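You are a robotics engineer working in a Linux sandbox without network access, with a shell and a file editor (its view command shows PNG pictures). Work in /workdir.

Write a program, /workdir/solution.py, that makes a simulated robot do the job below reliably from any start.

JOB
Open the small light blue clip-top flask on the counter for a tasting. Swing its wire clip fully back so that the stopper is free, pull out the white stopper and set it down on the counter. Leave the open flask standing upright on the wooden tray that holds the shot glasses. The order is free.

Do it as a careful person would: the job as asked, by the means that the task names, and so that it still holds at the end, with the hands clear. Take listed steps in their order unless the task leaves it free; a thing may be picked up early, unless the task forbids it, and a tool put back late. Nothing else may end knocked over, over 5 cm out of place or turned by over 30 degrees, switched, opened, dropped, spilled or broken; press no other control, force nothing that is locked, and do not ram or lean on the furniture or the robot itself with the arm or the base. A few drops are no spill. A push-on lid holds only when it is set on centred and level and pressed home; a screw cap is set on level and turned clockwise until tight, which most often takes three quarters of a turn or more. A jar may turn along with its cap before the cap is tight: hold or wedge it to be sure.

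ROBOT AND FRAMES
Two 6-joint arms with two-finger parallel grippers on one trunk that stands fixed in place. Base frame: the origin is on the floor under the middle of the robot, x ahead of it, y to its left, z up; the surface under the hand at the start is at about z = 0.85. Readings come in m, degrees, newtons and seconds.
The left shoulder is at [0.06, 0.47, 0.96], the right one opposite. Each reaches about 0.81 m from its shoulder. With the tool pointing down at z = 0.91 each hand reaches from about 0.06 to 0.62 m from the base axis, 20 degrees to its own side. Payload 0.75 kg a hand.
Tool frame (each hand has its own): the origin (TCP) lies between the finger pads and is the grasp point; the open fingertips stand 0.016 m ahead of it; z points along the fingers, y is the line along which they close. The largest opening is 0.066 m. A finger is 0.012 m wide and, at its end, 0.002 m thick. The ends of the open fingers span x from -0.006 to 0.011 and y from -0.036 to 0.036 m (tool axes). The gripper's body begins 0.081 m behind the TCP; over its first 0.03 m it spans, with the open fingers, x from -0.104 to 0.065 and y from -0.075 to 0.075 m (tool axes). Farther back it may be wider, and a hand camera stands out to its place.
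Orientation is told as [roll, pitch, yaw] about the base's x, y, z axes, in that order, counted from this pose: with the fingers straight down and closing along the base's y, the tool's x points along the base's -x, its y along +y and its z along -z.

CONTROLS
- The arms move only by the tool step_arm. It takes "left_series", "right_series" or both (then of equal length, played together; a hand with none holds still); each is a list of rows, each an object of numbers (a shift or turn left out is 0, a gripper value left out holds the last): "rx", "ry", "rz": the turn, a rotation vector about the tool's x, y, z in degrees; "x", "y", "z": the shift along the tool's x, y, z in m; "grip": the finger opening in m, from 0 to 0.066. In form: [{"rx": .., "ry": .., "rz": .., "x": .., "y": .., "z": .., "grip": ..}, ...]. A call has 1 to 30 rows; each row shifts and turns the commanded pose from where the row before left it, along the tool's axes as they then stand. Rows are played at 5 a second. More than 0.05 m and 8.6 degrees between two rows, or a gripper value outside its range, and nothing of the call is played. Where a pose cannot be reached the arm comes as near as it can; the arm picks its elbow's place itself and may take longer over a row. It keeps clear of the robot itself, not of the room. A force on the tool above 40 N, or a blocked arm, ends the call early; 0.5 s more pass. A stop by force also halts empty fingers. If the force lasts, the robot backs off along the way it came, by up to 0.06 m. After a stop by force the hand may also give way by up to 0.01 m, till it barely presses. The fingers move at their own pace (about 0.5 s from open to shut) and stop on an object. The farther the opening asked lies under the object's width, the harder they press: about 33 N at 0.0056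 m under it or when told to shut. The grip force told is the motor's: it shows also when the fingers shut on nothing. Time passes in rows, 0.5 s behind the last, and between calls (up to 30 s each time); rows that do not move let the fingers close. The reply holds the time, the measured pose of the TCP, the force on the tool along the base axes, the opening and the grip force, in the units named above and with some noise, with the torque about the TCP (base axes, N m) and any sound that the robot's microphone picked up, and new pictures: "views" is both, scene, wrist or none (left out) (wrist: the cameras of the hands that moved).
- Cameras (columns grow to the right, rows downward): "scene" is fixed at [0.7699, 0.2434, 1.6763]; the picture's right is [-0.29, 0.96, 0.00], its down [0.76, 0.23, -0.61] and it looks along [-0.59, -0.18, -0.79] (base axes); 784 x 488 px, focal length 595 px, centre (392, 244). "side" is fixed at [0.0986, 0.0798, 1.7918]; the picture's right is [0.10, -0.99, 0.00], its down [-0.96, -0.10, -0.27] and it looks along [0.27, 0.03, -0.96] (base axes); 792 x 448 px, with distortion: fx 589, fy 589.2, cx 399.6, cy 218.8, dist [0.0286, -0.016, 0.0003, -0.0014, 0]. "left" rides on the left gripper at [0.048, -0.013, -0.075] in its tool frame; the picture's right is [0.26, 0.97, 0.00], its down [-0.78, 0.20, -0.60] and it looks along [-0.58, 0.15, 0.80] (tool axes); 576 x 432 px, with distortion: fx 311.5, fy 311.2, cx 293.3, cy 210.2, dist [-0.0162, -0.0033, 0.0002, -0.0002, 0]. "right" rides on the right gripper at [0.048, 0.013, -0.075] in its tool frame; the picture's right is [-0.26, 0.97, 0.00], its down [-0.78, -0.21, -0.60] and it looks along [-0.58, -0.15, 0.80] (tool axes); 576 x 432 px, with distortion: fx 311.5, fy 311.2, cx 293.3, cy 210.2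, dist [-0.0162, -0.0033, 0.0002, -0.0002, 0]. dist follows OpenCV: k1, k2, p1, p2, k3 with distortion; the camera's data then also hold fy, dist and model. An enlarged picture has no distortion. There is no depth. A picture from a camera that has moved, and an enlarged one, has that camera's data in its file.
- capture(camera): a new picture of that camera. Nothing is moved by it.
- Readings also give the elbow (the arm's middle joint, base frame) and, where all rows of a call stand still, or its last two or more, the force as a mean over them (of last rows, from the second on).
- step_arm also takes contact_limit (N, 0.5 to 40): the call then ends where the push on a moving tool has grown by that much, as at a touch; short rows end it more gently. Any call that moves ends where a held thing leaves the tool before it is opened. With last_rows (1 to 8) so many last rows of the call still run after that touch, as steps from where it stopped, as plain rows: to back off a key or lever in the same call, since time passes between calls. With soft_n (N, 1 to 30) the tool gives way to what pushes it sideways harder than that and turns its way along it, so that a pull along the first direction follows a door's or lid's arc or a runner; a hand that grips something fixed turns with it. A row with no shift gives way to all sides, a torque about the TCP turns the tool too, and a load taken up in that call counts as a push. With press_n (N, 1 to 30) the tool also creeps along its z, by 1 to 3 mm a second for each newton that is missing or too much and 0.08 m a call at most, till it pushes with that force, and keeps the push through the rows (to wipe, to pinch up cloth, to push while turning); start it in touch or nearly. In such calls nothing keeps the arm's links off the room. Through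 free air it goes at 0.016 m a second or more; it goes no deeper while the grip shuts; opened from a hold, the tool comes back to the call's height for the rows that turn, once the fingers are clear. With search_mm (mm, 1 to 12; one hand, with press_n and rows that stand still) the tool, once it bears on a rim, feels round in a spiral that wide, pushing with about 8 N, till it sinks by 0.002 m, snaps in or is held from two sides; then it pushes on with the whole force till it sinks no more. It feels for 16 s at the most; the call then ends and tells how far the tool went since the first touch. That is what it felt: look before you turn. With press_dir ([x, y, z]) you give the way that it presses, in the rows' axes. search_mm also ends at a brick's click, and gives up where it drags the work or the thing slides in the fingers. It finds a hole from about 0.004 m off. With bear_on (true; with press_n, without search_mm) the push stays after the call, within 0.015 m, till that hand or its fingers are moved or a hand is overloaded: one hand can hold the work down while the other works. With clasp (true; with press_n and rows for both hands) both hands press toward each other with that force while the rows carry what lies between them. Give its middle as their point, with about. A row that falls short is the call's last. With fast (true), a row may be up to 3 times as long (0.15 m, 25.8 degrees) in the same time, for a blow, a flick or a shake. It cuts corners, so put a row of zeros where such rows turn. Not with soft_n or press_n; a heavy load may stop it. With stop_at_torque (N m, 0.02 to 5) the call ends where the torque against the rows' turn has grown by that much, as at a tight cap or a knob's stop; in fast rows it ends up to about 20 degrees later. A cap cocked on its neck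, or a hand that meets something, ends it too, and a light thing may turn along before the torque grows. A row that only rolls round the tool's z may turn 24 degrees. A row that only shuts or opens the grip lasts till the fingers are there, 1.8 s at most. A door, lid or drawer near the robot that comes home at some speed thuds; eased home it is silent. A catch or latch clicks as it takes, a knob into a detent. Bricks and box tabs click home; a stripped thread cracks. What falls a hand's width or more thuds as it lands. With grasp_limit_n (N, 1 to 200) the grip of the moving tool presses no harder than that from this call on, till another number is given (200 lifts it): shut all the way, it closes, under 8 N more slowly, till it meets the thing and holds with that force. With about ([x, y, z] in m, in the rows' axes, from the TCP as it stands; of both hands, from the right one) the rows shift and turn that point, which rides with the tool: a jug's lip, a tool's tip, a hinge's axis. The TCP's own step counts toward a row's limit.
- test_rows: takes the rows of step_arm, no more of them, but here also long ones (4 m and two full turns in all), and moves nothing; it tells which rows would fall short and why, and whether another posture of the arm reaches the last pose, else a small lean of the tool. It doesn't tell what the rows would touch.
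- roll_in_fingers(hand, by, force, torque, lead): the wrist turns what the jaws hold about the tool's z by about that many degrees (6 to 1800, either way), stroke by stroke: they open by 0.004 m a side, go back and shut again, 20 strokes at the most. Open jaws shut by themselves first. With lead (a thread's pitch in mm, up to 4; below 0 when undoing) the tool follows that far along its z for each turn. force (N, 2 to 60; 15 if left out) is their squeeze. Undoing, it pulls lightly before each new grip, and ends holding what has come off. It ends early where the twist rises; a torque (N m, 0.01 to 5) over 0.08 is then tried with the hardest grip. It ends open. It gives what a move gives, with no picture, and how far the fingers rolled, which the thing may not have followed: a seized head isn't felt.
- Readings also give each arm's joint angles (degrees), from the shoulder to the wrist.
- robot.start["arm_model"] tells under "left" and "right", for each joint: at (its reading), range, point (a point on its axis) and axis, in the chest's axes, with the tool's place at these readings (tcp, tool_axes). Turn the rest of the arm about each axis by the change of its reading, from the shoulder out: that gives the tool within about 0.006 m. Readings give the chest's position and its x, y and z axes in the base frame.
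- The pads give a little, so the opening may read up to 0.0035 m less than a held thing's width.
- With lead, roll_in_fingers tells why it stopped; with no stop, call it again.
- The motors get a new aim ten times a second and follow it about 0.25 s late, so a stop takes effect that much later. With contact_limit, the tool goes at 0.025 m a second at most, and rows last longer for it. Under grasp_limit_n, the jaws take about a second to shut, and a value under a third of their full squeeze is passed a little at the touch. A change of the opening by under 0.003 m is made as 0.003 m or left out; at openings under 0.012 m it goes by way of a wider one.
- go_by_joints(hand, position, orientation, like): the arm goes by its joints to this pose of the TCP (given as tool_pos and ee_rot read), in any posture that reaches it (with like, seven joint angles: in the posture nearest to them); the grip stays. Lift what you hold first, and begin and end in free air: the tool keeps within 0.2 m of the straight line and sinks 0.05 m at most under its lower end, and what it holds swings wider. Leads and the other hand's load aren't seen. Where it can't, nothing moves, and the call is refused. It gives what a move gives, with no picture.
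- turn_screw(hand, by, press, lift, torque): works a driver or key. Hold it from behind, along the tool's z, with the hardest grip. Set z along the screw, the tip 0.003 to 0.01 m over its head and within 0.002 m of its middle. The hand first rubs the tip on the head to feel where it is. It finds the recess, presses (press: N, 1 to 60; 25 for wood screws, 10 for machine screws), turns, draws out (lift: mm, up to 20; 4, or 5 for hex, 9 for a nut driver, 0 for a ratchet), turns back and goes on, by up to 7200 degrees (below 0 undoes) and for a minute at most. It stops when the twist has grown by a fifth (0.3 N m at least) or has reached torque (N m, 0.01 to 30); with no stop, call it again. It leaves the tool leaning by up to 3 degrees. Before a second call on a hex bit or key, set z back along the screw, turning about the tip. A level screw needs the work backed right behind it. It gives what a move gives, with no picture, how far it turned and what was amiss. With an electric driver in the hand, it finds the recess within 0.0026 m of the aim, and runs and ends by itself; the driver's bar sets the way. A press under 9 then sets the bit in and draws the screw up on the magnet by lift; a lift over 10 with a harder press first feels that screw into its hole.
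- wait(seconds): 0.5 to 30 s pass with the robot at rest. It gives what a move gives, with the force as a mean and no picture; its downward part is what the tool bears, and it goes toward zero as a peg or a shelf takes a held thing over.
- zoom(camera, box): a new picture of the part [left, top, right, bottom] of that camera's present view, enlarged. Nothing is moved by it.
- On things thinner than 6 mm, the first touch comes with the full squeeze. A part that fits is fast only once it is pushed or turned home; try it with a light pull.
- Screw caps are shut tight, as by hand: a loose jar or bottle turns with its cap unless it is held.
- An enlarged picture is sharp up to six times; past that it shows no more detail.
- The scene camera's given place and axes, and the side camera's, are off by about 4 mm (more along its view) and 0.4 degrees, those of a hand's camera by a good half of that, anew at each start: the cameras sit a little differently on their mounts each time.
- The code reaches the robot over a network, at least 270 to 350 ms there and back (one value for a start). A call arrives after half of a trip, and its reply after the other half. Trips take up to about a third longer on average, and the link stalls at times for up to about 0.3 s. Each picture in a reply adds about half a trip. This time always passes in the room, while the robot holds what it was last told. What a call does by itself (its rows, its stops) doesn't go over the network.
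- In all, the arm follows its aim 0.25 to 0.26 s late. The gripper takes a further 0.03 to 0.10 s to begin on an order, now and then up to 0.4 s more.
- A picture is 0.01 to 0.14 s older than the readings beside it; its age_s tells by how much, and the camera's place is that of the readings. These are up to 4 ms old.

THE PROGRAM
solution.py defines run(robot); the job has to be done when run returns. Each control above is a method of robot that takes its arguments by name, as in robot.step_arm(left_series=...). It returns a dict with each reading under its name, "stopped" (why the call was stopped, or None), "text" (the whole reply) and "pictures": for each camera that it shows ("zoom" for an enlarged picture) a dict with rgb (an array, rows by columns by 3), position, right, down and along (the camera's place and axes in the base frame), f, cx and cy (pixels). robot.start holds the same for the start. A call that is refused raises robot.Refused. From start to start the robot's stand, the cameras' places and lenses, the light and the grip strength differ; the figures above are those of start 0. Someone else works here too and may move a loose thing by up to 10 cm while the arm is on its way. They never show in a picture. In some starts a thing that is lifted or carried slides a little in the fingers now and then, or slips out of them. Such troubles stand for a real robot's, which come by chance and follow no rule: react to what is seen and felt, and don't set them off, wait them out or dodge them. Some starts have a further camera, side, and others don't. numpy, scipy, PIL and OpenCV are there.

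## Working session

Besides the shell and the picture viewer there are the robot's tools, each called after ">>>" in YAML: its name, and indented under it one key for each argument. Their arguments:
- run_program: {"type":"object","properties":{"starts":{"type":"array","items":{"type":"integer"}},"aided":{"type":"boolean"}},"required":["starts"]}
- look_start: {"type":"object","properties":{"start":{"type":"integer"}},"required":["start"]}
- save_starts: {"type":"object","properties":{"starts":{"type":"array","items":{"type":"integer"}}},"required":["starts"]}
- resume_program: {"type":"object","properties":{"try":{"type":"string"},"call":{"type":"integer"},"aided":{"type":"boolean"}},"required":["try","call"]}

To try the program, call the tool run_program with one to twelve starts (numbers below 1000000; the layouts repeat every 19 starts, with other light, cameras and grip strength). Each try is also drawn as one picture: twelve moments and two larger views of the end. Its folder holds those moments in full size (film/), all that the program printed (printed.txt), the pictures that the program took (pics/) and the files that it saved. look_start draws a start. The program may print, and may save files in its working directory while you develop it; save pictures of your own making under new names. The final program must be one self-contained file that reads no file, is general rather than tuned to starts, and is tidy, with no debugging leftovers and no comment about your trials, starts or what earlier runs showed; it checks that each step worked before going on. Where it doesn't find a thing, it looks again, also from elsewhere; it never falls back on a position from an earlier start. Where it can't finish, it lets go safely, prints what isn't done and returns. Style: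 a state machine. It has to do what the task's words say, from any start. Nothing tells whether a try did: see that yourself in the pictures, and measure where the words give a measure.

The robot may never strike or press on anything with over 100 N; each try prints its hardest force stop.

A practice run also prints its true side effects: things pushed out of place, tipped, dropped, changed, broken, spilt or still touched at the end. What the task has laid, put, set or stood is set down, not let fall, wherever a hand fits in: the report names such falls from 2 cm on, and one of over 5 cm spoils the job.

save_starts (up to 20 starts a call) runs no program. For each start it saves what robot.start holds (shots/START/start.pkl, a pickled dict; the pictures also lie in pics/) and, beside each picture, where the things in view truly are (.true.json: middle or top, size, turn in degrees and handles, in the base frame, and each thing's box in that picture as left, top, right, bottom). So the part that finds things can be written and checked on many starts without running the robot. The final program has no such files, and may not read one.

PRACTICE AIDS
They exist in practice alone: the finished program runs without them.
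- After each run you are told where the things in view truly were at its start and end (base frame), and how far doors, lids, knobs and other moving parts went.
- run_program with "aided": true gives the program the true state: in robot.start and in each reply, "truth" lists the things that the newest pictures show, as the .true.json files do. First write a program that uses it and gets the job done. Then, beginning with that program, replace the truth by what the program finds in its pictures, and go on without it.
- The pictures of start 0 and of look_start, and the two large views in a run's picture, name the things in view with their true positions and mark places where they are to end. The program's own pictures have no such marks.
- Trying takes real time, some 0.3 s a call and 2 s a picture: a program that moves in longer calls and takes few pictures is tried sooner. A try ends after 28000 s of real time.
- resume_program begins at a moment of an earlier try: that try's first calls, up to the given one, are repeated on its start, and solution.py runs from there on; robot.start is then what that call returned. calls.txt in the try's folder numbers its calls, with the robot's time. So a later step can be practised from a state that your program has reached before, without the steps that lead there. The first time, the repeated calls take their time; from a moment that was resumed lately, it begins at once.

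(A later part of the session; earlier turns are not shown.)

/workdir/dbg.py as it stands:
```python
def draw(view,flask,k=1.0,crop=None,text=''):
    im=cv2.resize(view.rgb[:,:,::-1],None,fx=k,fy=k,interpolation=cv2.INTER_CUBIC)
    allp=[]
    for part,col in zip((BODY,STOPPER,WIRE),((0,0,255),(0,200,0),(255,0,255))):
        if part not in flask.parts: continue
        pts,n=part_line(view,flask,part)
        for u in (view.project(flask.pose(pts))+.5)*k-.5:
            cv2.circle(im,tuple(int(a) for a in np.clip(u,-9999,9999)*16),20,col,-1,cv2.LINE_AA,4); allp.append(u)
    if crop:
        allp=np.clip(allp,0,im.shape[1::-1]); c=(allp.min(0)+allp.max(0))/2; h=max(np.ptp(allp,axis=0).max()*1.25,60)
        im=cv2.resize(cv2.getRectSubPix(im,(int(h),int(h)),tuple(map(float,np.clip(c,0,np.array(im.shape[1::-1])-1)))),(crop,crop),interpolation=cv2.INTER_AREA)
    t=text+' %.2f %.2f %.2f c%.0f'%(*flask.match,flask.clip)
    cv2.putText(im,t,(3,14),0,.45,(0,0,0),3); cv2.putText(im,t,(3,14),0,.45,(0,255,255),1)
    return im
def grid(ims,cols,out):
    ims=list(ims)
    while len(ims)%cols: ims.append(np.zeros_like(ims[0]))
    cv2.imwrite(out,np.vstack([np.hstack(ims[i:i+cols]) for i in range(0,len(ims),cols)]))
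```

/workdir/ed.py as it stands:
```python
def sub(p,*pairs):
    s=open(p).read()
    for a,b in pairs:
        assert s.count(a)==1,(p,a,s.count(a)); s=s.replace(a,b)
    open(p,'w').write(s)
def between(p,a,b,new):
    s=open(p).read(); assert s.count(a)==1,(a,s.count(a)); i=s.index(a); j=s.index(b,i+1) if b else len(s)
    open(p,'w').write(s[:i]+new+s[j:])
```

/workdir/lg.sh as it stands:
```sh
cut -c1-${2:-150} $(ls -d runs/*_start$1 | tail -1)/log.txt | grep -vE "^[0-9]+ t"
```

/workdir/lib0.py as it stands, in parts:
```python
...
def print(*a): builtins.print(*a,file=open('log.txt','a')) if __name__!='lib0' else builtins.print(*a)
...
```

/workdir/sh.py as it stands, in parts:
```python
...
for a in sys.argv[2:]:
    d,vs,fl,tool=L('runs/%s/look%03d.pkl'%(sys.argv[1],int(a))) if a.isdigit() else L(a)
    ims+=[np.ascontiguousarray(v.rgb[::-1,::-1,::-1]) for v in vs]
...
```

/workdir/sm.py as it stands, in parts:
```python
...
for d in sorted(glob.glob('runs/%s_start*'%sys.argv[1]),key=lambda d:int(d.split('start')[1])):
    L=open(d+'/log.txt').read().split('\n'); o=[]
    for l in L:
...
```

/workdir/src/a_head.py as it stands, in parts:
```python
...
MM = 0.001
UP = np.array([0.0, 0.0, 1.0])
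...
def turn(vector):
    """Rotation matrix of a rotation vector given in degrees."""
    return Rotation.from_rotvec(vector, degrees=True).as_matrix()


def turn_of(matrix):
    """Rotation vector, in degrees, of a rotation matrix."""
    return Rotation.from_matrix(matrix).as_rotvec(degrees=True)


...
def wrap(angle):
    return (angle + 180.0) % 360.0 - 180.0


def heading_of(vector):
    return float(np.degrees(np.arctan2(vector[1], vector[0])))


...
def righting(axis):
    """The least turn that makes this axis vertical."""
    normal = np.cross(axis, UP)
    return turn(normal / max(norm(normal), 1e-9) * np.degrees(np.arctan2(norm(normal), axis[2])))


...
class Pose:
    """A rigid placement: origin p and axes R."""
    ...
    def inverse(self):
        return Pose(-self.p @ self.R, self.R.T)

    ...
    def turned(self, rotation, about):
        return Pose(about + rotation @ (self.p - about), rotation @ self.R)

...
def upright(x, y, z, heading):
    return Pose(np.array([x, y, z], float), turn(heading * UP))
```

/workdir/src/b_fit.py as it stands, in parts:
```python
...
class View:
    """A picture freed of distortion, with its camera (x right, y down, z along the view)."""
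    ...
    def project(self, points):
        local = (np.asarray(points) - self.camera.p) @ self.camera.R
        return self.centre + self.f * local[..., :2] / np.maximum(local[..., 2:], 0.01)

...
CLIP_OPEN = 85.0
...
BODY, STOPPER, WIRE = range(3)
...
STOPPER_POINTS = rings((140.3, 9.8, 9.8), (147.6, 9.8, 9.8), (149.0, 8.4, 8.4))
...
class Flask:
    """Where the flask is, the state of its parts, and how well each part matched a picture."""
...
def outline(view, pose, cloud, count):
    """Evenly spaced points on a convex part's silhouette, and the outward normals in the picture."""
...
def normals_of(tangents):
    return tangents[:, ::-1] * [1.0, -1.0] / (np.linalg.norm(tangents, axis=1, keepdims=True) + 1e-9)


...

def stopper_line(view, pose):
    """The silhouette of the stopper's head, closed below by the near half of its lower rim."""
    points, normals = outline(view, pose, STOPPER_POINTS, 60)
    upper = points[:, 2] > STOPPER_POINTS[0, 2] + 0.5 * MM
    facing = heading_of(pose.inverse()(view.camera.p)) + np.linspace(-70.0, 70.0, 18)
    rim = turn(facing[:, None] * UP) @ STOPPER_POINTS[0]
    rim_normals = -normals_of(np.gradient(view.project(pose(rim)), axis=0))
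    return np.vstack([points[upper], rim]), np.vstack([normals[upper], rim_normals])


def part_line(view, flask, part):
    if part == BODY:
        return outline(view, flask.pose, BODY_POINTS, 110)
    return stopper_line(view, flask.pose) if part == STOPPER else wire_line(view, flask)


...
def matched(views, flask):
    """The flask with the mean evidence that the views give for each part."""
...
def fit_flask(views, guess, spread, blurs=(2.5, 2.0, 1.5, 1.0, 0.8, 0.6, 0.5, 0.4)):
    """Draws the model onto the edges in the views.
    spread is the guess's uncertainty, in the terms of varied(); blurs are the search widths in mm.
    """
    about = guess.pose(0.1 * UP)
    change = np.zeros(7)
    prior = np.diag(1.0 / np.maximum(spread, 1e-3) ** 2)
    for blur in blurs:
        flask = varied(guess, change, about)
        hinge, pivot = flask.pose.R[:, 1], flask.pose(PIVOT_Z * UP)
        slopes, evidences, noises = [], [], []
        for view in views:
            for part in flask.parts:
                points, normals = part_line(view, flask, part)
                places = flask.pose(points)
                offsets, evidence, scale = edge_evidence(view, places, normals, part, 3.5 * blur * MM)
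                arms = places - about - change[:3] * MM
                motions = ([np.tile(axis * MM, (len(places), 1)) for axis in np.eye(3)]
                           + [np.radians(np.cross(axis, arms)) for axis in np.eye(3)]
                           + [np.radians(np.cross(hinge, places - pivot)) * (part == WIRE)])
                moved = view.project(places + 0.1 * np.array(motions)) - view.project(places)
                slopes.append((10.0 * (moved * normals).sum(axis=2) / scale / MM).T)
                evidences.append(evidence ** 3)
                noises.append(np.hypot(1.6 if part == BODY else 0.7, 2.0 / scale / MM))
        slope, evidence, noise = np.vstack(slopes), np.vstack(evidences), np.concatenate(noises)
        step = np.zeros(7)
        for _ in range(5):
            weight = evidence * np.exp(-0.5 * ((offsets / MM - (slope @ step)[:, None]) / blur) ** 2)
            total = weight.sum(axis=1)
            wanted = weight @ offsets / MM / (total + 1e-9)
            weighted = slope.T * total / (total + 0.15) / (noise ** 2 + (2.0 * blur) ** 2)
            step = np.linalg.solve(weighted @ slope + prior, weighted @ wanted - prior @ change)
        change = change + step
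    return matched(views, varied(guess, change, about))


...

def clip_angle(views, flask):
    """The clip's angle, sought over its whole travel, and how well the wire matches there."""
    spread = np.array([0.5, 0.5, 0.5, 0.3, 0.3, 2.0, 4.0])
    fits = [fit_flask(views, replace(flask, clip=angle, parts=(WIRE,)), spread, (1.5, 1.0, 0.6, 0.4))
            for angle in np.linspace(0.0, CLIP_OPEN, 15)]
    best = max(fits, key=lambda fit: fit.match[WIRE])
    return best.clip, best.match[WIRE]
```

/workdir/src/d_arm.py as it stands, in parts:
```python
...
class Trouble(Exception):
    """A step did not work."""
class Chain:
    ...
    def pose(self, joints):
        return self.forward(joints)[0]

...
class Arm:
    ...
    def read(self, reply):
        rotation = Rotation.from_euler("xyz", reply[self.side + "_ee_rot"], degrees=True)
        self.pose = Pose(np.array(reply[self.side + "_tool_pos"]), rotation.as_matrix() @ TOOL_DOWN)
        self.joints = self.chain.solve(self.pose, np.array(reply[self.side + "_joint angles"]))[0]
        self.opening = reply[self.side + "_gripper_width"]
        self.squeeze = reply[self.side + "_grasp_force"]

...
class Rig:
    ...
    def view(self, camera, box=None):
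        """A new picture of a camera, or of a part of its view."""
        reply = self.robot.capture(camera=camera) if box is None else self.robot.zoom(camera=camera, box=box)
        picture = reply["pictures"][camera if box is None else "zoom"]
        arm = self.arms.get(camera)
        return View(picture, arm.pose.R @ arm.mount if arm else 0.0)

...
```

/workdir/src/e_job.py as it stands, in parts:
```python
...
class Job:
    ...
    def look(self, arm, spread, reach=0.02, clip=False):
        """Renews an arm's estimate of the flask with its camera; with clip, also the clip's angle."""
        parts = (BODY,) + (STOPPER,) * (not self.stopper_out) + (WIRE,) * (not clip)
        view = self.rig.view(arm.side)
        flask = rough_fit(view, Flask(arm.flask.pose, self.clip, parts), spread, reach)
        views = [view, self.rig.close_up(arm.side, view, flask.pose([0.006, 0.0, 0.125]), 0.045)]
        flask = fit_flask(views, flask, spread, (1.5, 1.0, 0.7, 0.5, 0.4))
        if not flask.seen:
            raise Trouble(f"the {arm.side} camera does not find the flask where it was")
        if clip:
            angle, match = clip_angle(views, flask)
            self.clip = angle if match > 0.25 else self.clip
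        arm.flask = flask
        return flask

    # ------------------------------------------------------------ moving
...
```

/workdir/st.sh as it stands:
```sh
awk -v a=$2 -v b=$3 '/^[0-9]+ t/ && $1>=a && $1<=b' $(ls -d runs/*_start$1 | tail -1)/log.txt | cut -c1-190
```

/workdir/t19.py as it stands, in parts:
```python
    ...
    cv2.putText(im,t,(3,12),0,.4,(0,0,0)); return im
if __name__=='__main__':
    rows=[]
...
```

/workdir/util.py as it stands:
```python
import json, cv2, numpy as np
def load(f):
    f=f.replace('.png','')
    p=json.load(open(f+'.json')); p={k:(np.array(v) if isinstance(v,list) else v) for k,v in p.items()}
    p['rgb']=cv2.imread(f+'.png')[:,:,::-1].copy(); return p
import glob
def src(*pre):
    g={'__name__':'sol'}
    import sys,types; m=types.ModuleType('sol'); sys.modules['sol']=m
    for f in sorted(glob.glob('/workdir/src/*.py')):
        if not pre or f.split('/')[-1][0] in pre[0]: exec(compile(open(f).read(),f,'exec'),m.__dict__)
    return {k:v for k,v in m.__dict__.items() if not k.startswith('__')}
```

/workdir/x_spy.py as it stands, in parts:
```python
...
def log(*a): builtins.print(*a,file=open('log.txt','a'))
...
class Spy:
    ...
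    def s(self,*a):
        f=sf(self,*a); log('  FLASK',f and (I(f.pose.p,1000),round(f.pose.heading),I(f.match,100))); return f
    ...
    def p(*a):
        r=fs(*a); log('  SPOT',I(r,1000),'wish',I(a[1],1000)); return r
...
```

View /workdir/tmp/m.png

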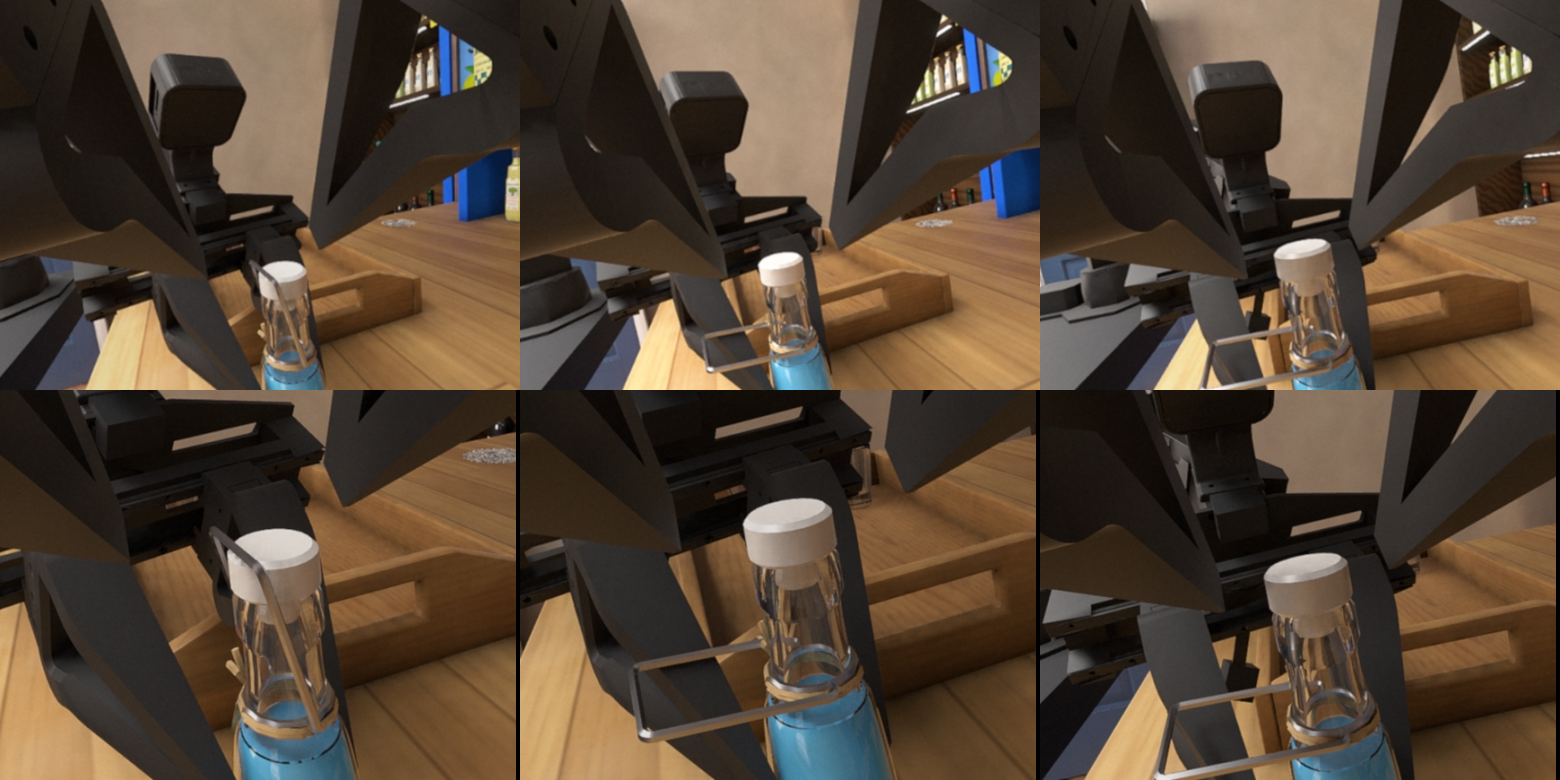

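```bash
cd /workdir && cat > t23.py <<'EOF'
from util import *; globals().update(src('abcd')); exec(open('dbg.py').read())
import pickle,re,sys,time
np.set_printoptions(suppress=True,linewidth=200,precision=1)
def L(f):
    d=pickle.load(open(f,'rb')); vs=[View({**p,'rgb':cv2.imdecode(p['rgb'],1)}) for p in d['pics']]
    F=lambda t:Flask(Pose(t[0],t[1]),t[2],t[3]); d['g']=F(d['guess']); return d,vs,F(d['fit']),Pose(*d['tool'])
def truths(run):
    T={}; last=None
    for l in open(run+'/log.txt'):
        m=re.search(r'y(-?\d+) t(\d+) c(-?[\d.]+)',l)
        if m: last=[float(a) for a in m.groups()]
        if l.startswith('STATE'): st=l.split()[1]
        m=re.match(r'  look (\d+)',l)
        if m: T[int(m[1])]=(st,last)
    return T
def cases(pat,pred):
    for run in sorted(glob.glob('runs/'+pat)):
        for n,(st,t) in truths(run).items():
            f=run+'/look%03d.pkl'%n; d=pickle.load(open(f,'rb'))
            if t and pred(d,st): yield f,st,t
if __name__=='__main__':
    ims=[]
    for f,st,t in cases('02[256]*',lambda d,st:d['k'].get('clip')):
        if t[2]<5: continue
        d,vs,fl,tool=L(f); a,m=clip_angle(vs,fl)
        print(f[5:-4],st,d['side'][0],'true %.0f est %.0f m %.2f'%(t[2],a,m),'yawerr %.0f'%wrap(fl.pose.heading-t[0]+90))
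        if m<.33 and len(ims)<8: ims.append(draw(vs[1],replace(fl,clip=t[2],parts=(0,1,2)),1,390,f[5:]))
    grid(ims,4,'tmp/m.png')
EOF
python3 t23.py
```

```text
022_start1/look068 release_catch r true 18 est 17 m 0.41 yawerr -5
022_start1/look097 swing_clip r true 18 est 18 m 0.49 yawerr -9
022_start1/look102 swing_clip r true 78 est 82 m 0.36 yawerr -9
025_start1/look065 release_catch r true 14 est 15 m 0.46 yawerr -2
025_start1/look090 swing_clip r true 14 est 15 m 0.46 yawerr -5
025_start1/look098 swing_clip r true 85 est 83 m 0.41 yawerr -5
025_start1/look151 inspect l true 85 est 86 m 0.50 yawerr -8
026_start10/look106 release_catch r true 21 est 21 m 0.43 yawerr 0
026_start10/look134 swing_clip r true 20 est 21 m 0.39 yawerr -2
026_start10/look143 swing_clip r true 85 est 84 m 0.40 yawerr -2
026_start10/look194 inspect l true 84 est 85 m 0.47 yawerr -4
026_start11/look052 release_catch r true 17 est 17 m 0.40 yawerr -1
026_start11/look079 swing_clip r true 17 est 17 m 0.41 yawerr -6
026_start11/look088 swing_clip r true 85 est 85 m 0.41 yawerr -6
026_start11/look143 inspect l true 85 est 86 m 0.55 yawerr -2
026_start12/look060 release_catch r true 17 est 22 m 0.34 yawerr -9
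026_start12/look084 swing_clip r true 17 est 20 m 0.42 yawerr -11
026_start12/look091 swing_clip r true 85 est 87 m 0.28 yawerr -12
026_start12/look152 inspect l true 85 est 86 m 0.53 yawerr -0
026_start13/look048 release_catch r true 15 est 15 m 0.42 yawerr 3
026_start13/look074 swing_clip r true 15 est 15 m 0.37 yawerr -1
026_start13/look083 swing_clip r true 85 est 86 m 0.50 yawerr -1
026_start13/look134 inspect l true 85 est 87 m 0.51 yawerr -6
026_start15/look047 release_catch r true 13 est 13 m 0.46 yawerr -0
026_start15/look073 swing_clip r true 13 est 13 m 0.45 yawerr -4
026_start15/look086 swing_clip r true 17 est 18 m 0.45 yawerr -6
026_start15/look106 swing_clip r true 17 est 17 m 0.43 yawerr -7
026_start15/look114 swing_clip r true 85 est 85 m 0.34 yawerr -6
026_start15/look167 inspect l true 85 est 88 m 0.56 yawerr -11
026_start9/look074 release_catch r true 14 est 15 m 0.33 yawerr -11
026_start9/look098 swing_clip r true 14 est 11 m 0.31 yawerr -8
026_start9/look105 swing_clip r true 82 est 92 m 0.22 yawerr -9
026_start9/look124 swing_clip r true 81 est 92 m 0.24 yawerr -8
026_start9/look131 swing_clip r true 85 est 94 m 0.23 yawerr -8
026_start9/look152 swing_clip r true 85 est 94 m 0.22 yawerr -6
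026_start9/look159 swing_clip r true 85 est 94 m 0.22 yawerr -8
026_start9/look178 swing_clip r true 85 est 93 m 0.25 yawerr -6
026_start9/look185 swing_clip r true 85 est 93 m 0.22 yawerr -5
026_start9/look205 swing_clip r true 85 est 92 m 0.21 yawerr -4
026_start9/look212 swing_clip r true 85 est 92 m 0.21 yawerr -3
026_start9/look233 swing_clip r true 85 est 90 m 0.24 yawerr -1
026_start9/look240 swing_clip r true 85 est 90 m 0.26 yawerr -0
026_start9/look287 approach l true 81 est 80 m 0.33 yawerr -1
026_start9/look306 swing_clip r true 82 est 81 m 0.35 yawerr 0
026_start9/look316 swing_clip r true 85 est 83 m 0.34 yawerr 0
026_start9/look361 approach l true 85 est 85 m 0.30 yawerr -1
026_start9/look381 swing_clip r true 85 est 84 m 0.36 yawerr -0
026_start9/look389 swing_clip r true 85 est 82 m 0.35 yawerr -1
026_start9/look434 approach l true 83 est 82 m 0.33 yawerr -1
```

View /workdir/tmp/m.png

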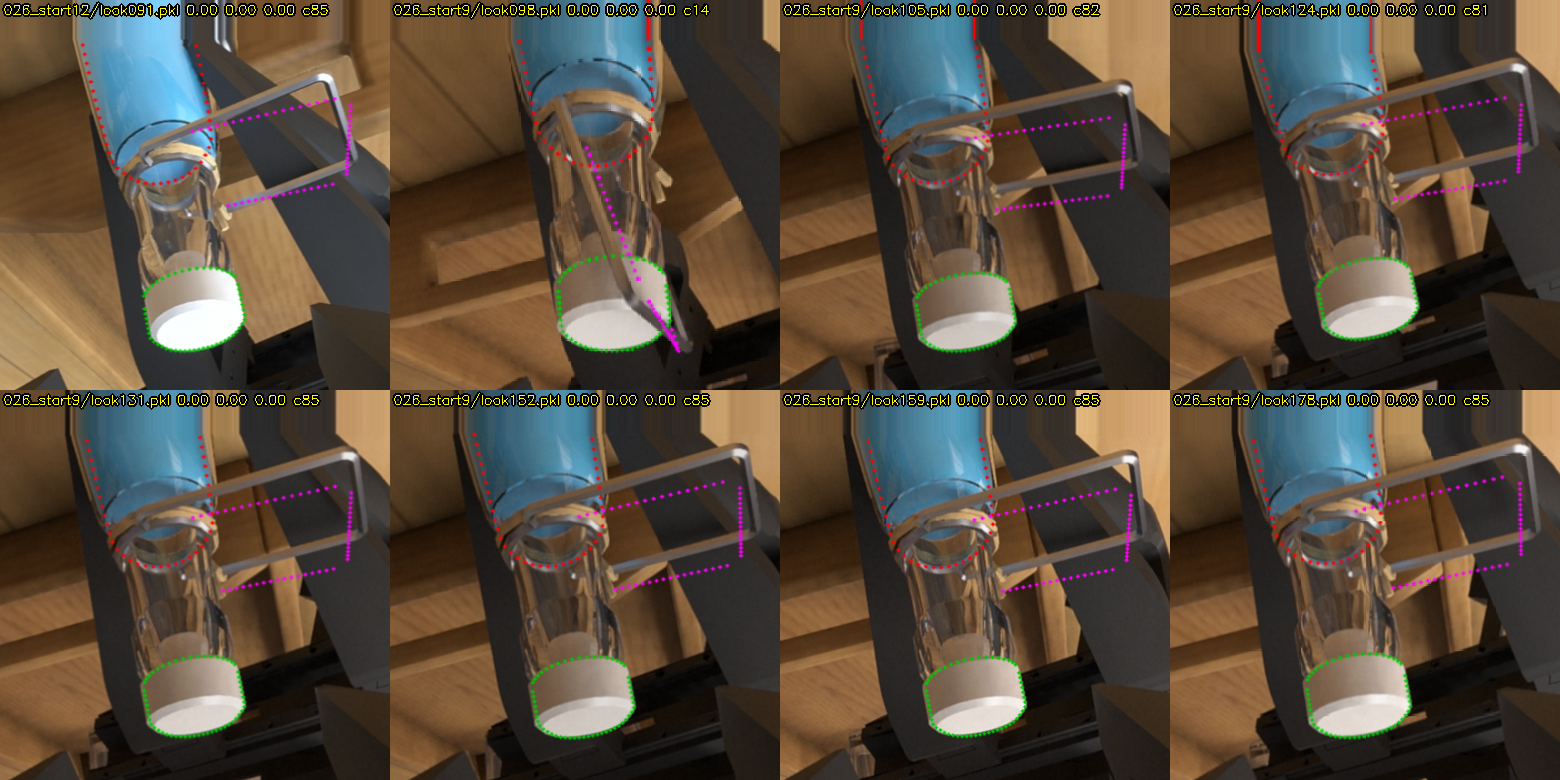

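```bash
cd /workdir && python3 - <<'EOF'
from ed import *
between('src/b_fit.py',"def clip_angle",None,'''def fit_clip(views, flask, spread):
    """The flask with its clip sought over the whole travel and all parts fitted together."""
    loose = np.array([1.5, 1.5, 1.5, 2.0, 0.3, 5.0, 4.0])
    wires = [fit_flask(views, replace(flask, clip=angle, parts=(WIRE,)), loose, (2.0, 1.4, 1.0, 0.6))
             for angle in np.linspace(0.0, CLIP_OPEN + 5.0, 16)]
    fits = []
    for wire in sorted(wires, key=lambda fit: fit.match[WIRE])[-3:]:
        for swing in (-6.0, 0.0, 6.0):
            start = Flask(flask.pose @ upright(0.0, 0.0, 0.0, swing), np.clip(wire.clip, 0.0, CLIP_OPEN),
                          flask.parts + (WIRE,))
            fits.append(fit_flask(views, start, np.append(spread[:6], 2.0)))
    return max(fits, key=lambda fit: sum(fit.match[part] for part in fit.parts) + 2.0 * fit.match[WIRE])


''')
EOF
cat > t24.py <<'EOF'
from t23 import *
from multiprocessing import Pool
SP=np.array([3,3,3,3,2,4,2.])
def one(c):
    f,st,t=c
    d,vs,fl,tool=L(f); t0=time.time(); fl=replace(fl,parts=tuple(p for p in fl.parts if p!=WIRE))
    fl=replace(fl,pose=fl.pose.turned(turn(.5*turn_of(righting(fl.pose.R[:,2]))),fl.top))
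    r=fit_clip(vs,fl,SP)
    return '%s %s %s true %.0f est %.0f m %.2f yawerr %.0f tilt %s'%(f[5:-4].replace('_start',' '),st[:3],d['side'][0],t[2],r.clip,r.match[2],wrap(r.pose.heading-t[0]+90),np.degrees(r.pose.R[:2,2]).round())
if __name__=='__main__':
    t0=time.time(); C=list(cases('02[256]*',lambda d,st:d['k'].get('clip')))
    print('\n'.join(Pool(2).map(one,C))); print((time.time()-t0)/len(C)*2)
EOF
OMP_NUM_THREADS=1 python3 t24.py
```

```text
022 1/look012 app l true 0 est 1 m 0.33 yawerr -5 tilt [-1.  0.]
022 1/look042 rel r true -0 est 1 m 0.48 yawerr -3 tilt [1. 5.]
022 1/look068 rel r true 18 est 20 m 0.38 yawerr -11 tilt [-1. 18.]
022 1/look097 swi r true 18 est 19 m 0.49 yawerr -4 tilt [-0.  7.]
022 1/look102 swi r true 78 est 77 m 0.56 yawerr -2 tilt [-1.  2.]
025 1/look014 app l true 0 est 2 m 0.32 yawerr -5 tilt [-1.  1.]
025 1/look065 rel r true 14 est 19 m 0.44 yawerr -8 tilt [-2. 19.]
025 1/look090 swi r true 14 est 14 m 0.44 yawerr -2 tilt [-0.  4.]
025 1/look098 swi r true 85 est 86 m 0.57 yawerr -3 tilt [-1.  2.]
025 1/look151 ins l true 85 est 86 m 0.52 yawerr -10 tilt [-2.  0.]
026 10/look015 app l true 0 est -1 m 0.37 yawerr 4 tilt [0. 2.]
026 10/look068 app l true 0 est 1 m 0.34 yawerr 1 tilt [1. 1.]
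026 10/look106 rel r true 21 est 23 m 0.40 yawerr -6 tilt [ 3. 20.]
026 10/look134 swi r true 20 est 22 m 0.36 yawerr -5 tilt [ 2. 19.]
026 10/look143 swi r true 85 est 86 m 0.55 yawerr -2 tilt [1. 2.]
026 10/look194 ins l true 84 est 84 m 0.52 yawerr -6 tilt [-1.  2.]
026 11/look014 app l true 0 est 1 m 0.34 yawerr -0 tilt [-1. -0.]
026 11/look052 rel r true 17 est 16 m 0.37 yawerr -10 tilt [-2. 18.]
026 11/look079 swi r true 17 est 17 m 0.38 yawerr -4 tilt [2. 4.]
026 11/look088 swi r true 85 est 85 m 0.52 yawerr -4 tilt [0. 1.]
026 11/look143 ins l true 85 est 86 m 0.56 yawerr -5 tilt [ 0. -1.]
026 12/look014 app l true 0 est -1 m 0.35 yawerr 8 tilt [2. 2.]
026 12/look060 rel r true 17 est 22 m 0.40 yawerr -13 tilt [ 1. 11.]
026 12/look084 swi r true 17 est 19 m 0.43 yawerr -8 tilt [-2.  7.]
026 12/look091 swi r true 85 est 84 m 0.56 yawerr 1 tilt [-2.  5.]
026 12/look152 ins l true 85 est 86 m 0.57 yawerr -2 tilt [2. 2.]
026 13/look014 app l true 0 est -2 m 0.36 yawerr 6 tilt [-0.  1.]
026 13/look048 rel r true 15 est 18 m 0.34 yawerr -6 tilt [-3. 17.]
026 13/look074 swi r true 15 est 18 m 0.34 yawerr -7 tilt [ 2. 17.]
026 13/look083 swi r true 85 est 86 m 0.51 yawerr 1 tilt [-1.  1.]
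026 13/look134 ins l true 85 est 86 m 0.50 yawerr -9 tilt [0. 2.]
026 15/look014 app l true 0 est 1 m 0.36 yawerr -3 tilt [ 0. -0.]
026 15/look047 rel r true 13 est 16 m 0.46 yawerr -9 tilt [-2. 20.]
026 15/look073 swi r true 13 est 14 m 0.40 yawerr -4 tilt [ 0. 20.]
026 15/look086 swi r true 17 est 18 m 0.48 yawerr -2 tilt [ 1. 10.]
026 15/look106 swi r true 17 est 17 m 0.46 yawerr 1 tilt [-1.  6.]
026 15/look114 swi r true 85 est 84 m 0.55 yawerr 1 tilt [-2.  4.]
026 15/look167 ins l true 85 est 86 m 0.56 yawerr -9 tilt [ 0. -0.]
026 9/look014 app l true 0 est -1 m 0.35 yawerr 5 tilt [ 2. -2.]
026 9/look074 rel r true 14 est 19 m 0.36 yawerr -11 tilt [ 1. 15.]
026 9/look098 swi r true 14 est 13 m 0.44 yawerr -0 tilt [-0. -3.]
026 9/look105 swi r true 82 est 84 m 0.45 yawerr -1 tilt [ 1. -2.]
026 9/look124 swi r true 81 est 83 m 0.44 yawerr -1 tilt [ 0. -2.]
026 9/look131 swi r true 85 est 86 m 0.46 yawerr 0 tilt [-0. -2.]
026 9/look152 swi r true 85 est 86 m 0.48 yawerr -0 tilt [ 0. -2.]
026 9/look159 swi r true 85 est 86 m 0.49 yawerr -0 tilt [ 0. -1.]
026 9/look178 swi r true 85 est 87 m 0.43 yawerr -2 tilt [ 1. -2.]
026 9/look185 swi r true 85 est 86 m 0.46 yawerr 0 tilt [ 1. -2.]
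026 9/look205 swi r true 85 est 85 m 0.50 yawerr 1 tilt [ 1. -3.]
026 9/look212 swi r true 85 est 87 m 0.50 yawerr -1 tilt [ 1. -2.]
026 9/look233 swi r true 85 est 83 m 0.48 yawerr 6 tilt [ 0. -2.]
026 9/look240 swi r true 85 est 84 m 0.48 yawerr 4 tilt [ 0. -2.]
026 9/look287 app l true 81 est 81 m 0.38 yawerr 5 tilt [1. 0.]
026 9/look306 swi r true 82 est 81 m 0.45 yawerr 0 tilt [-0. -1.]
026 9/look316 swi r true 85 est 84 m 0.48 yawerr 0 tilt [-1. -1.]
026 9/look361 app l true 85 est 84 m 0.31 yawerr -0 tilt [ 2. -1.]
026 9/look381 swi r true 85 est 80 m 0.47 yawerr 7 tilt [-0. -1.]
026 9/look389 swi r true 85 est 84 m 0.48 yawerr 1 tilt [-1. -1.]
026 9/look434 app l true 83 est 82 m 0.35 yawerr -6 tilt [1. 3.]
1.28199014825336
```

```bash
cd /workdir && cat > t25.py <<'EOF'
from t23 import *
SP=np.array([3,3,3,3,2,4,2.]); ims=[]
for f in ('026_start10/look134','026_start15/look047','026_start13/look074','025_start1/look065'):
    d,vs,fl,tool=L('runs/%s.pkl'%f); r=fit_clip(vs,fl,SP); print(np.degrees(fl.pose.R[:2,2]),np.degrees(r.pose.R[:2,2]),fl.pose.inverse()(vs[0].camera.p)*1000)
    ims+=[draw(vs[1],matched(vs,replace(fl,clip=r.clip-2,parts=(0,1,2))),1,390,f[3:]),draw(vs[1],r,1,390,f[3:])]
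grid(ims[::2]+ims[1::2],4,'tmp/m.png')
EOF
python3 t25.py
```

```text
[2.1 5.2] [ 1.9 19.7] [ 15.8 117.6 197. ]
[-4.7  5.4] [-4.3 21.4] [ 18.9 128.1 191. ]
[-1.4  0.4] [ 1.5 17.5] [ 28.8 116.4 198.4]
[-3.9  2.5] [-2.1 19. ] [ 20.6 130.8 197.9]
```

View /workdir/tmp/m.png

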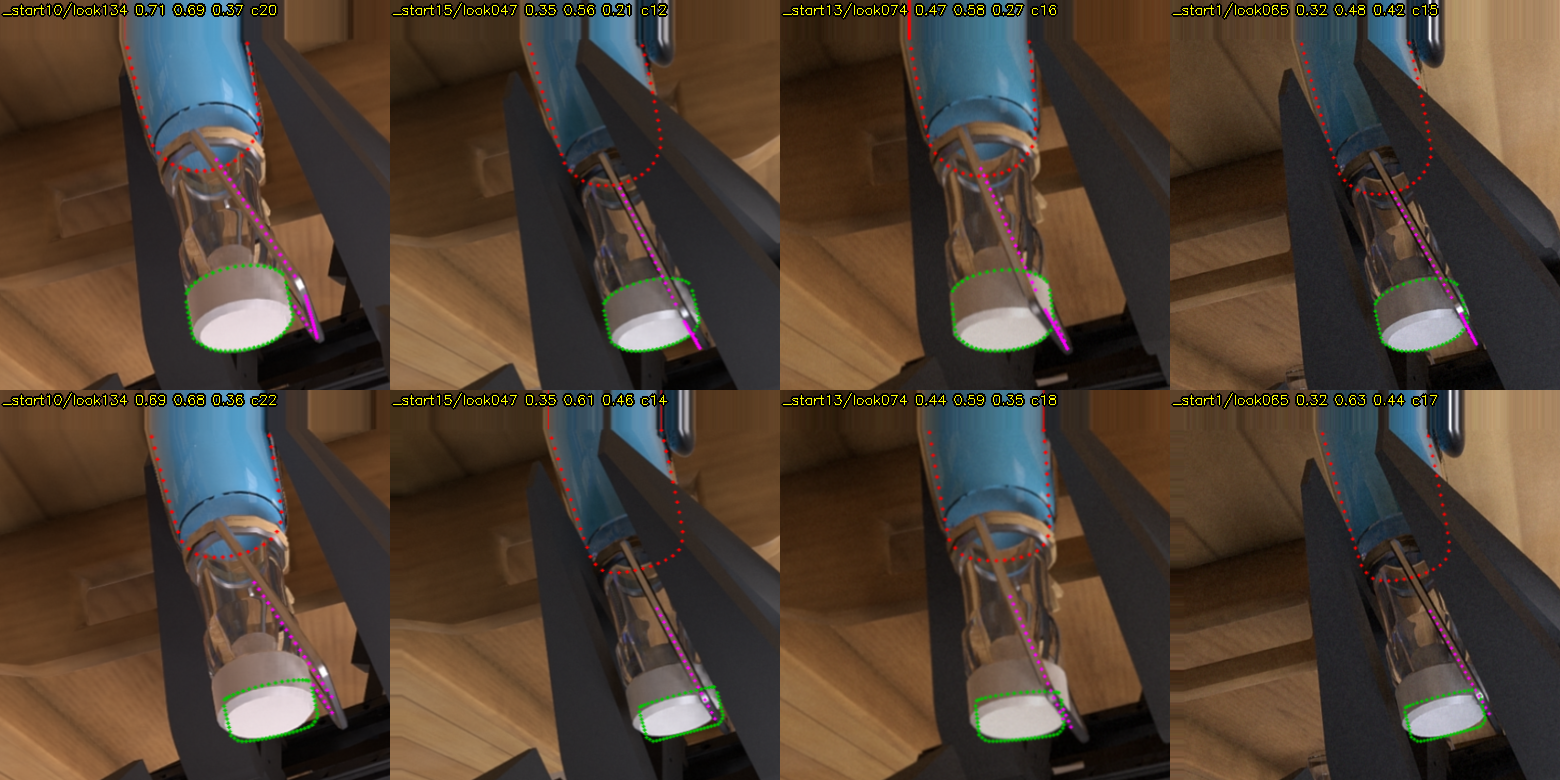

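```bash
cd /workdir && cat > t26.py <<'EOF'
from util import *; globals().update(src()); exec(open('dbg.py').read())
import pickle,re,sys,time,types,sol
from multiprocessing import Pool
np.set_printoptions(suppress=True,linewidth=200,precision=1)
def L(f):
    d=pickle.load(open(f,'rb')); vs=[View({**p,'rgb':cv2.imdecode(p['rgb'],1)}) for p in d['pics']]
    F=lambda t:Flask(Pose(t[0],t[1]),t[2],t[3]); d['g']=F(d['guess']); return d,vs,F(d['fit']),Pose(*d['tool'])
def truths(run):
    T={}; last=None
    for l in open(run+'/log.txt'):
        m=re.search(r'f\[(\S+) (\S+) (\S+)\] y(-?\d+) t(\d+) c(-?[\d.]+) s\[(\S+) (\S+) (\S+)\]',l)
        if m: last=np.array([float(a) for a in m.groups()])
        if l.startswith('STATE'): st=l.split()[1]
        m=re.match(r'  look (\d+)',l)
        if m: T[int(m[1])]=(st,last)
    return T
def one(a):
    run,side=a; out=[]; fl=None; prev=None
    for n,(st,t) in truths(run).items():
        if t is None or n>260: continue
        d,vs,old,tool=L(run+'/look%03d.pkl'%n)
        if d['side']!=side or len(vs)<2: continue
        g=d['g']
        if fl is not None and st not in ('present',) and d['spread'][0]<10: g=replace(g,pose=g.pose@prev.pose.inverse()@fl.pose)
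        arm=types.SimpleNamespace(flask=g,side=side)
        job=types.SimpleNamespace(stopper_out=d['out'],clip=t[5],rig=types.SimpleNamespace(view=lambda c:vs[0],close_up=lambda *a:vs[1]),opener=arm if side=='right' else None)
        try: fl=Job.look(job,arm,d['spread'],**d['k'])
        except Trouble: print('LOST',run,n); fl=None; continue
        prev=old
        e=lambda f:np.r_[f.top*1000-t[6:9] if not d['out'] else [np.nan]*3,np.degrees(f.pose.R[:2,2]),wrap(f.pose.heading-t[3]+90)]
        out.append(np.r_[n,e(old),e(fl),job.clip-t[5],np.array(fl.match)*100])
    return np.array(out)
if __name__=='__main__':
    runs=sorted(glob.glob('runs/'+sys.argv[1])); side=sys.argv[2]
    for run,o in zip(runs,Pool(2).map(one,[(r,side) for r in runs],1)):
        print(run[5:].ljust(12),len(o),'old sd',np.nanstd(o[:,1:7],0),'new sd',np.nanstd(o[:,7:13],0),'mean',np.nanmean(o[:,7:13],0),'clip',o[:,13].min().round(),o[:,13].max().round(),'minS',o[:,15].min().round())
        if len(sys.argv)>3: print(o[:,[0,*range(7,17)]])
EOF
python3 - <<'EOF'
from ed import *
B='src/b_fit.py'
between(B,"def stopper_line","def part_line",'''def stopper_line(view, pose):
    """The silhouette of the stopper's head, with the near halves of its lower rim and of its top face's rim."""
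    points, normals = outline(view, pose, STOPPER_POINTS, 60)
    upper = points[:, 2] > STOPPER_POINTS[0, 2] + 0.5 * MM
    facing = turn((heading_of(pose.inverse()(view.camera.p)) + np.linspace(-70.0, 70.0, 14))[:, None] * UP)
    rims = [facing @ point for point in (STOPPER_POINTS[0], STOPPER_POINTS[48])]
    return (np.vstack([points[upper], *rims]),
            np.vstack([normals[upper], *(-normals_of(np.gradient(view.project(pose(rim)), axis=0)) for rim in rims)]))


''')
sub(B,("slopes, evidences, noises = [], [], []","slopes, evidences, noises, widths = [], [], [], []"),
('''2.0 / scale / MM))
''','''2.0 / scale / MM))
                widths.append(np.full((len(places), 1), min(blur, 1.5) if part == STOPPER else blur))
'''),
("(slope @ step)[:, None]) / blur) ** 2)","(slope @ step)[:, None]) / np.vstack(widths)) ** 2)"))
between('src/e_job.py',"        if clip:\n            angle","        arm.flask = flask\n",'''        if clip:
            flask = fit_clip(views, flask)
            if flask.match[WIRE] < 0.22:
                raise Trouble(f"the {arm.side} camera does not make out the clip")
            self.clip = float(np.clip(flask.clip, 0.0, CLIP_OPEN))
''')
sub(B,("def fit_clip(views, flask, spread):","def fit_clip(views, flask):"),("np.append(spread[:6], 2.0)","np.array([3.0, 3.0, 3.0, 1.5, 1.5, 3.0, 2.0])"))
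EOF
time OMP_NUM_THREADS=1 python3 t26.py '02[256]*' right
```

```text
022_start1   12 old sd [0.7 3.  1.3 1.2 1.4 2.5] new sd [0.7 1.7 1.6 1.  1.3 0.5] mean [-3.2  3.7 -2.9 -0.1  4.  -2.9] clip -1.0 0.0 minS 47.0
025_start1   8 old sd [0.6 2.7 2.9 1.1 1.4 1.7] new sd [0.8 2.4 2.8 1.  0.8 0.6] mean [-4.3  5.5 -4.3 -1.4  2.4 -1.9] clip -0.0 0.0 minS 51.0
026_start10  10 old sd [ 2.1 19.6  7.8  0.5  6.1  1.5] new sd [1.8 4.4 2.1 0.5 1.8 0.6] mean [-2.3  0.8  0.1  1.7  1.3  0.7] clip -1.0 0.0 minS 49.0
026_start11  8 old sd [0.7 2.6 1.  1.6 1.9 2.7] new sd [0.6 2.1 0.7 1.5 1.  1.2] mean [-0.1  0.9  2.4 -0.2  0.7 -1.5] clip -1.0 1.0 minS 59.0
026_start12  10 old sd [3.  6.7 3.8 1.1 1.9 6.9] new sd [2.8 6.6 3.7 1.1 2.1 5.7] mean [-5.  -1.5 -5.4 -1.3  6.3 -0.2] clip -3.0 5.0 minS 34.0
026_start13  8 old sd [1.4 2.8 1.3 1.3 0.4 1.8] new sd [1.3 3.1 1.3 1.2 0.7 1.3] mean [-3.   2.2 -2.8 -1.9  1.   2.3] clip -0.0 1.0 minS 49.0
026_start15  10 old sd [1.3 3.5 2.6 1.3 2.2 3.5] new sd [1.3 3.5 2.6 1.3 1.5 1.1] mean [-4.5  3.  -6.8 -1.9  4.2  1. ] clip -1.0 0.0 minS 60.0
026_start9   20 old sd [0.7 2.7 1.4 1.  1.5 4.3] new sd [0.5 2.9 1.5 0.8 1.1 2.5] mean [ 2.1 -0.3  9.5  0.2 -1.   1.9] clip -5.0 0.0 minS 48.0
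real	0m58.207s
user	1m36.653s
sys	0m0.338s
```

```bash
cd /workdir && OMP_NUM_THREADS=1 python3 t26.py '026_start1[025]' right v; sh lg.sh 12 | sed -n '/present/,/hold_body/p'; sh st.sh 12 36 58 | cut -c1-170
```

```text
026_start10  10 old sd [ 2.1 19.6  7.8  0.5  6.1  1.5] new sd [1.8 4.4 2.1 0.5 1.8 0.6] mean [-2.3  0.8  0.1  1.7  1.3  0.7] clip -1.0 0.0 minS 49.0
[[ 38.   -3.7  12.5  -4.5   1.4  -2.   -0.3   0.   41.9  69.7  42.7]
 [ 41.    2.5   1.9  -2.4   3.    0.6   1.1   0.   27.9  49.5  43.9]
 [ 82.   -4.5   2.7  -0.5   1.2   0.3   0.7   0.   37.7  70.7  46.8]
 [ 85.   -2.9   0.2   0.1   1.4   0.8   1.5   0.   36.9  71.   42.2]
 [ 90.   -1.8   1.7  -0.6   1.2   0.6   1.1   0.   14.9  65.9  45.9]
 [106.   -2.9  -2.6   1.4   1.8   4.4   1.   -0.1  41.3  73.8  43. ]
 [134.   -2.5  -3.4   2.8   2.    3.9  -0.6  -0.3  67.3  75.   39.9]
 [143.   -2.8  -2.6   1.4   1.4   2.1   0.7  -1.2  57.7  76.5  54.9]
 [146.   -2.3  -1.5   1.5   1.6   1.2   0.8   0.   44.8  68.   55.7]
 [149.   -2.1  -1.2   1.9   1.6   1.1   0.8   0.   43.9  53.6  56.5]]
026_start12  10 old sd [3.  6.7 3.8 1.1 1.9 6.9] new sd [2.8 6.6 3.7 1.1 2.1 5.7] mean [-5.  -1.5 -5.4 -1.3  6.3 -0.2] clip -3.0 5.0 minS 34.0
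[[ 29.   -5.8  -2.3 -13.9  -0.    6.3   3.7   0.   36.3  73.   46.2]
 [ 32.   -6.6   0.6  -7.8  -1.7   6.    3.7   0.   49.   77.4  44.6]
 [ 36.   -4.5   1.1  -4.8  -1.6   6.2   3.3   0.   42.4  74.2  42.5]
 [ 41.   -4.7   0.5  -4.6  -1.7   6.3   3.3   0.   35.1  78.6  44.1]
 [ 60.  -12.6 -20.5   2.1   1.5  11.9 -14.3   5.   62.3  34.   37.8]
 [ 84.   -2.3  -3.   -5.2  -1.6   7.5  -7.8   1.6  70.   80.4  42.5]
 [ 91.   -2.8  -0.6  -5.2  -2.2   5.7   1.4  -2.8  64.3  80.1  53.5]
 [ 94.   -3.5   2.2  -4.9  -2.1   4.6   1.7   0.   49.7  75.8  56.6]
 [ 97.   -3.8   3.5  -4.6  -2.    4.4   1.7   0.   48.3  71.1  56. ]
 [100.   -3.8   3.5  -4.8  -2.    4.2   1.8   0.   45.   71.3  55.7]]
026_start15  10 old sd [1.3 3.5 2.6 1.3 2.2 3.5] new sd [1.3 3.5 2.6 1.3 1.5 1.1] mean [-4.5  3.  -6.8 -1.9  4.2  1. ] clip -1.0 0.0 minS 60.0
[[ 25.   -7.9   8.  -13.8  -1.4   2.5   1.8   0.   49.3  69.9  45.3]
 [ 28.   -5.1   8.   -8.   -2.4   2.5   2.3   0.   43.4  65.1  47.7]
 [ 33.   -4.1   8.4  -6.6  -2.6   2.3   2.    0.   17.6  60.9  47.2]
 [ 47.   -5.2   2.   -7.8  -5.    4.2   2.3  -0.1  34.   64.5  47.1]
 [ 73.   -4.5   0.2  -5.5  -0.7   5.1  -0.4  -0.   63.5  70.7  45.1]
 [ 86.   -3.5  -0.1  -6.    0.3   6.7  -1.1   0.1  68.6  71.1  48.2]
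 [106.   -3.2  -0.6  -4.9  -1.6   6.3   0.   -0.4  68.4  68.2  46.5]
 [114.   -3.4   0.   -5.4  -1.8   4.7   1.1  -1.2  55.   75.9  54.5]
 [117.   -3.9   1.5  -5.   -2.    3.7   1.1   0.   46.4  69.9  55.2]
 [120.   -4.5   2.4  -4.6  -2.    3.6   1.1   0.   44.5  59.7  54.7]]
STATE present call 25
  look 29 r d [-18.4 -17.4 -26.7] r [-3.4 -2.7 0.7] m 37 73 46 clip 2 tool [-21.0 84.3 201.5] h-88
STATE release_catch call 29
  look 32 r d [-1.1 1.8 6.6] r [-0.3 -1.1 0.5] m 51 79 42 clip 2 tool [22.2 42.8 167.4] h-89
  look 36 r d [2.3 1.8 2.5] r [-0.1 -0.1 -0.2] m 43 75 42 clip 2 tool [27.7 12.0 171.2] h-89
  look 41 r d [-0.1 -0.3 0.1] r [-0.0 -0.0 0.1] m 37 80 44 clip 2 tool [24.0 10.4 173.8] h-89
  look 60 r d [45.2 17.7 7.3] r [-6.0 1.8 -6.2] m 62 38 15 clip 22 tool [42.0 54.9 162.8] h-87
  look 62 l d [1.0 1.8 0.8] r [-2.7 1.4 3.1] m 80 25 51 clip 22 tool [-1.3 17.7 114.5] h96
STATE hold_body call 65
37 t60 R2 [410 -70 1016] F[-16 -12 -5] w58.0 g0.1 | f[437 -61 920] y-90 t0 c0.0 s[440 -61 992] 
38 t61 R2 [410 -70 1016] F[-16 -12 -5] w58.0 g0.1 | f[437 -61 920] y-90 t0 c0.0 s[440 -61 992] 
39 t63 R2 [412 -68 1018] F[-16 -12 -7] w58.0 g0.1 | f[437 -61 920] y-90 t0 c0.0 s[440 -61 992] 
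42 t66 R2 [412 -68 1014] F[-6 -4 2] w58.0 g0.1 | f[437 -61 920] y-90 t0 c0.0 s[440 -61 992] 
43 t67 R2 [412 -68 1012] F[2 1 6] w58.0 g0.0 | f[437 -61 920] y-90 t0 c0.0 s[440 -61 992] 
44 t68 R2 [413 -67 1010] F[4 2 8] w58.0 g0.0 | f[437 -61 920] y-90 t0 c0.0 s[440 -61 992] 
45 t70 R2 [413 -67 1009] F[7 4 11] w58.0 g0.0 | f[437 -61 920] y-89 t0 c0.0 s[441 -60 991] 
46 t71 R2 [413 -67 1009] F[8 5 12] w57.8 g0.1 | f[438 -60 920] y-89 t0 c0.0 s[441 -60 991] 
47 t72 R2 [414 -66 1009] F[12 8 16] w57.6 g0.0 | f[438 -60 920] y-89 t0 c0.0 s[442 -60 992] 
48 t74 L6 [457 -63 975] F[-6 0 0] w15.5 g22.7 R6 [413 -66 1009] F[-2 -4 -3] w58.5 g0.7 | f[438 -60 920] y-89 t1 c-0.0 s[443 -59 992] 
49 t76 L3 [458 -62 975] F[-8 0 1] w15.5 g22.7 R3 [411 -64 1010] F[2 -4 -4] w58.9 g2.4 | f[439 -60 920] y-88 t1 c0.1 s[443 -59 992] 
50 t77 L3 [458 -62 975] F[-11 -0 2] w15.5 g22.2 R3 [410 -64 1009] F[-1 -6 -3] w59.4 g3.0 | f[439 -60 920] y-88 t1 c0.1 s[443 -59 992] 
51 t79 L3 [459 -62 975] F[-15 -1 2] w15.5 g22.2 R3 [410 -64 1009] F[8 -2 -2] w59.8 g4.1 | f[440 -59 920] y-88 t1 c0.1 s[443 -58 992] 
52 t80 L3 [460 -62 975] F[-16 -0 -0] w15.5 g22.2 R3 [410 -64 1009] F[3 -6 -3] w60.1 g5.4 | f[441 -59 920] y-87 t1 c0.2 s[444 -58 992] 
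53 t82 L3 [463 -60 975] F[-9 -8 -0] w15.5 g22.2 R3 [409 -62 1010] F[10 -3 -1] w60.8 g6.5 | f[449 -56 920] y-87 t7 c0.3 s[444 -56 992] 
54 t84 L3 [463 -59 975] F[-23 -0 0] w15.5 g22.5 R3 [409 -62 1010] F[4 -8 -9] w61.7 g8.0 | f[449 -56 920] y-87 t7 c0.3 s[444 -56 992] 
55 t85 L3 [464 -59 976] F[-11 -10 2] w15.5 g22.3 R3 [409 -62 1010] F[4 -9 -7] w61.6 g7.8 | f[450 -56 921] y-87 t7 c0.3 s[445 -56 992] 
56 t87 L3 [509 -25 976] F[-6 5 0] w15.1 g22.3 R3 [384 -46 1011] F[7 6 3] w58.1 g0.0 | f[489 -27 921] y-83 t4 c17.4 s[494 -21 992] 
57 t88 L3 [509 -25 977] F[-9 8 -2] w14.9 g21.2 R3 [384 -47 1011] F[-8 -7 -8] w58.1 g0.0 | f[490 -26 921] y-83 t4 c17.4 s[494 -21 992] 
58 t90 R7 [437 -90 1026] F[-18 -10 -7] w58.1 g0.1 | f[490 -26 921] y-83 t4 c17.4 s[494 -21 992] 
```

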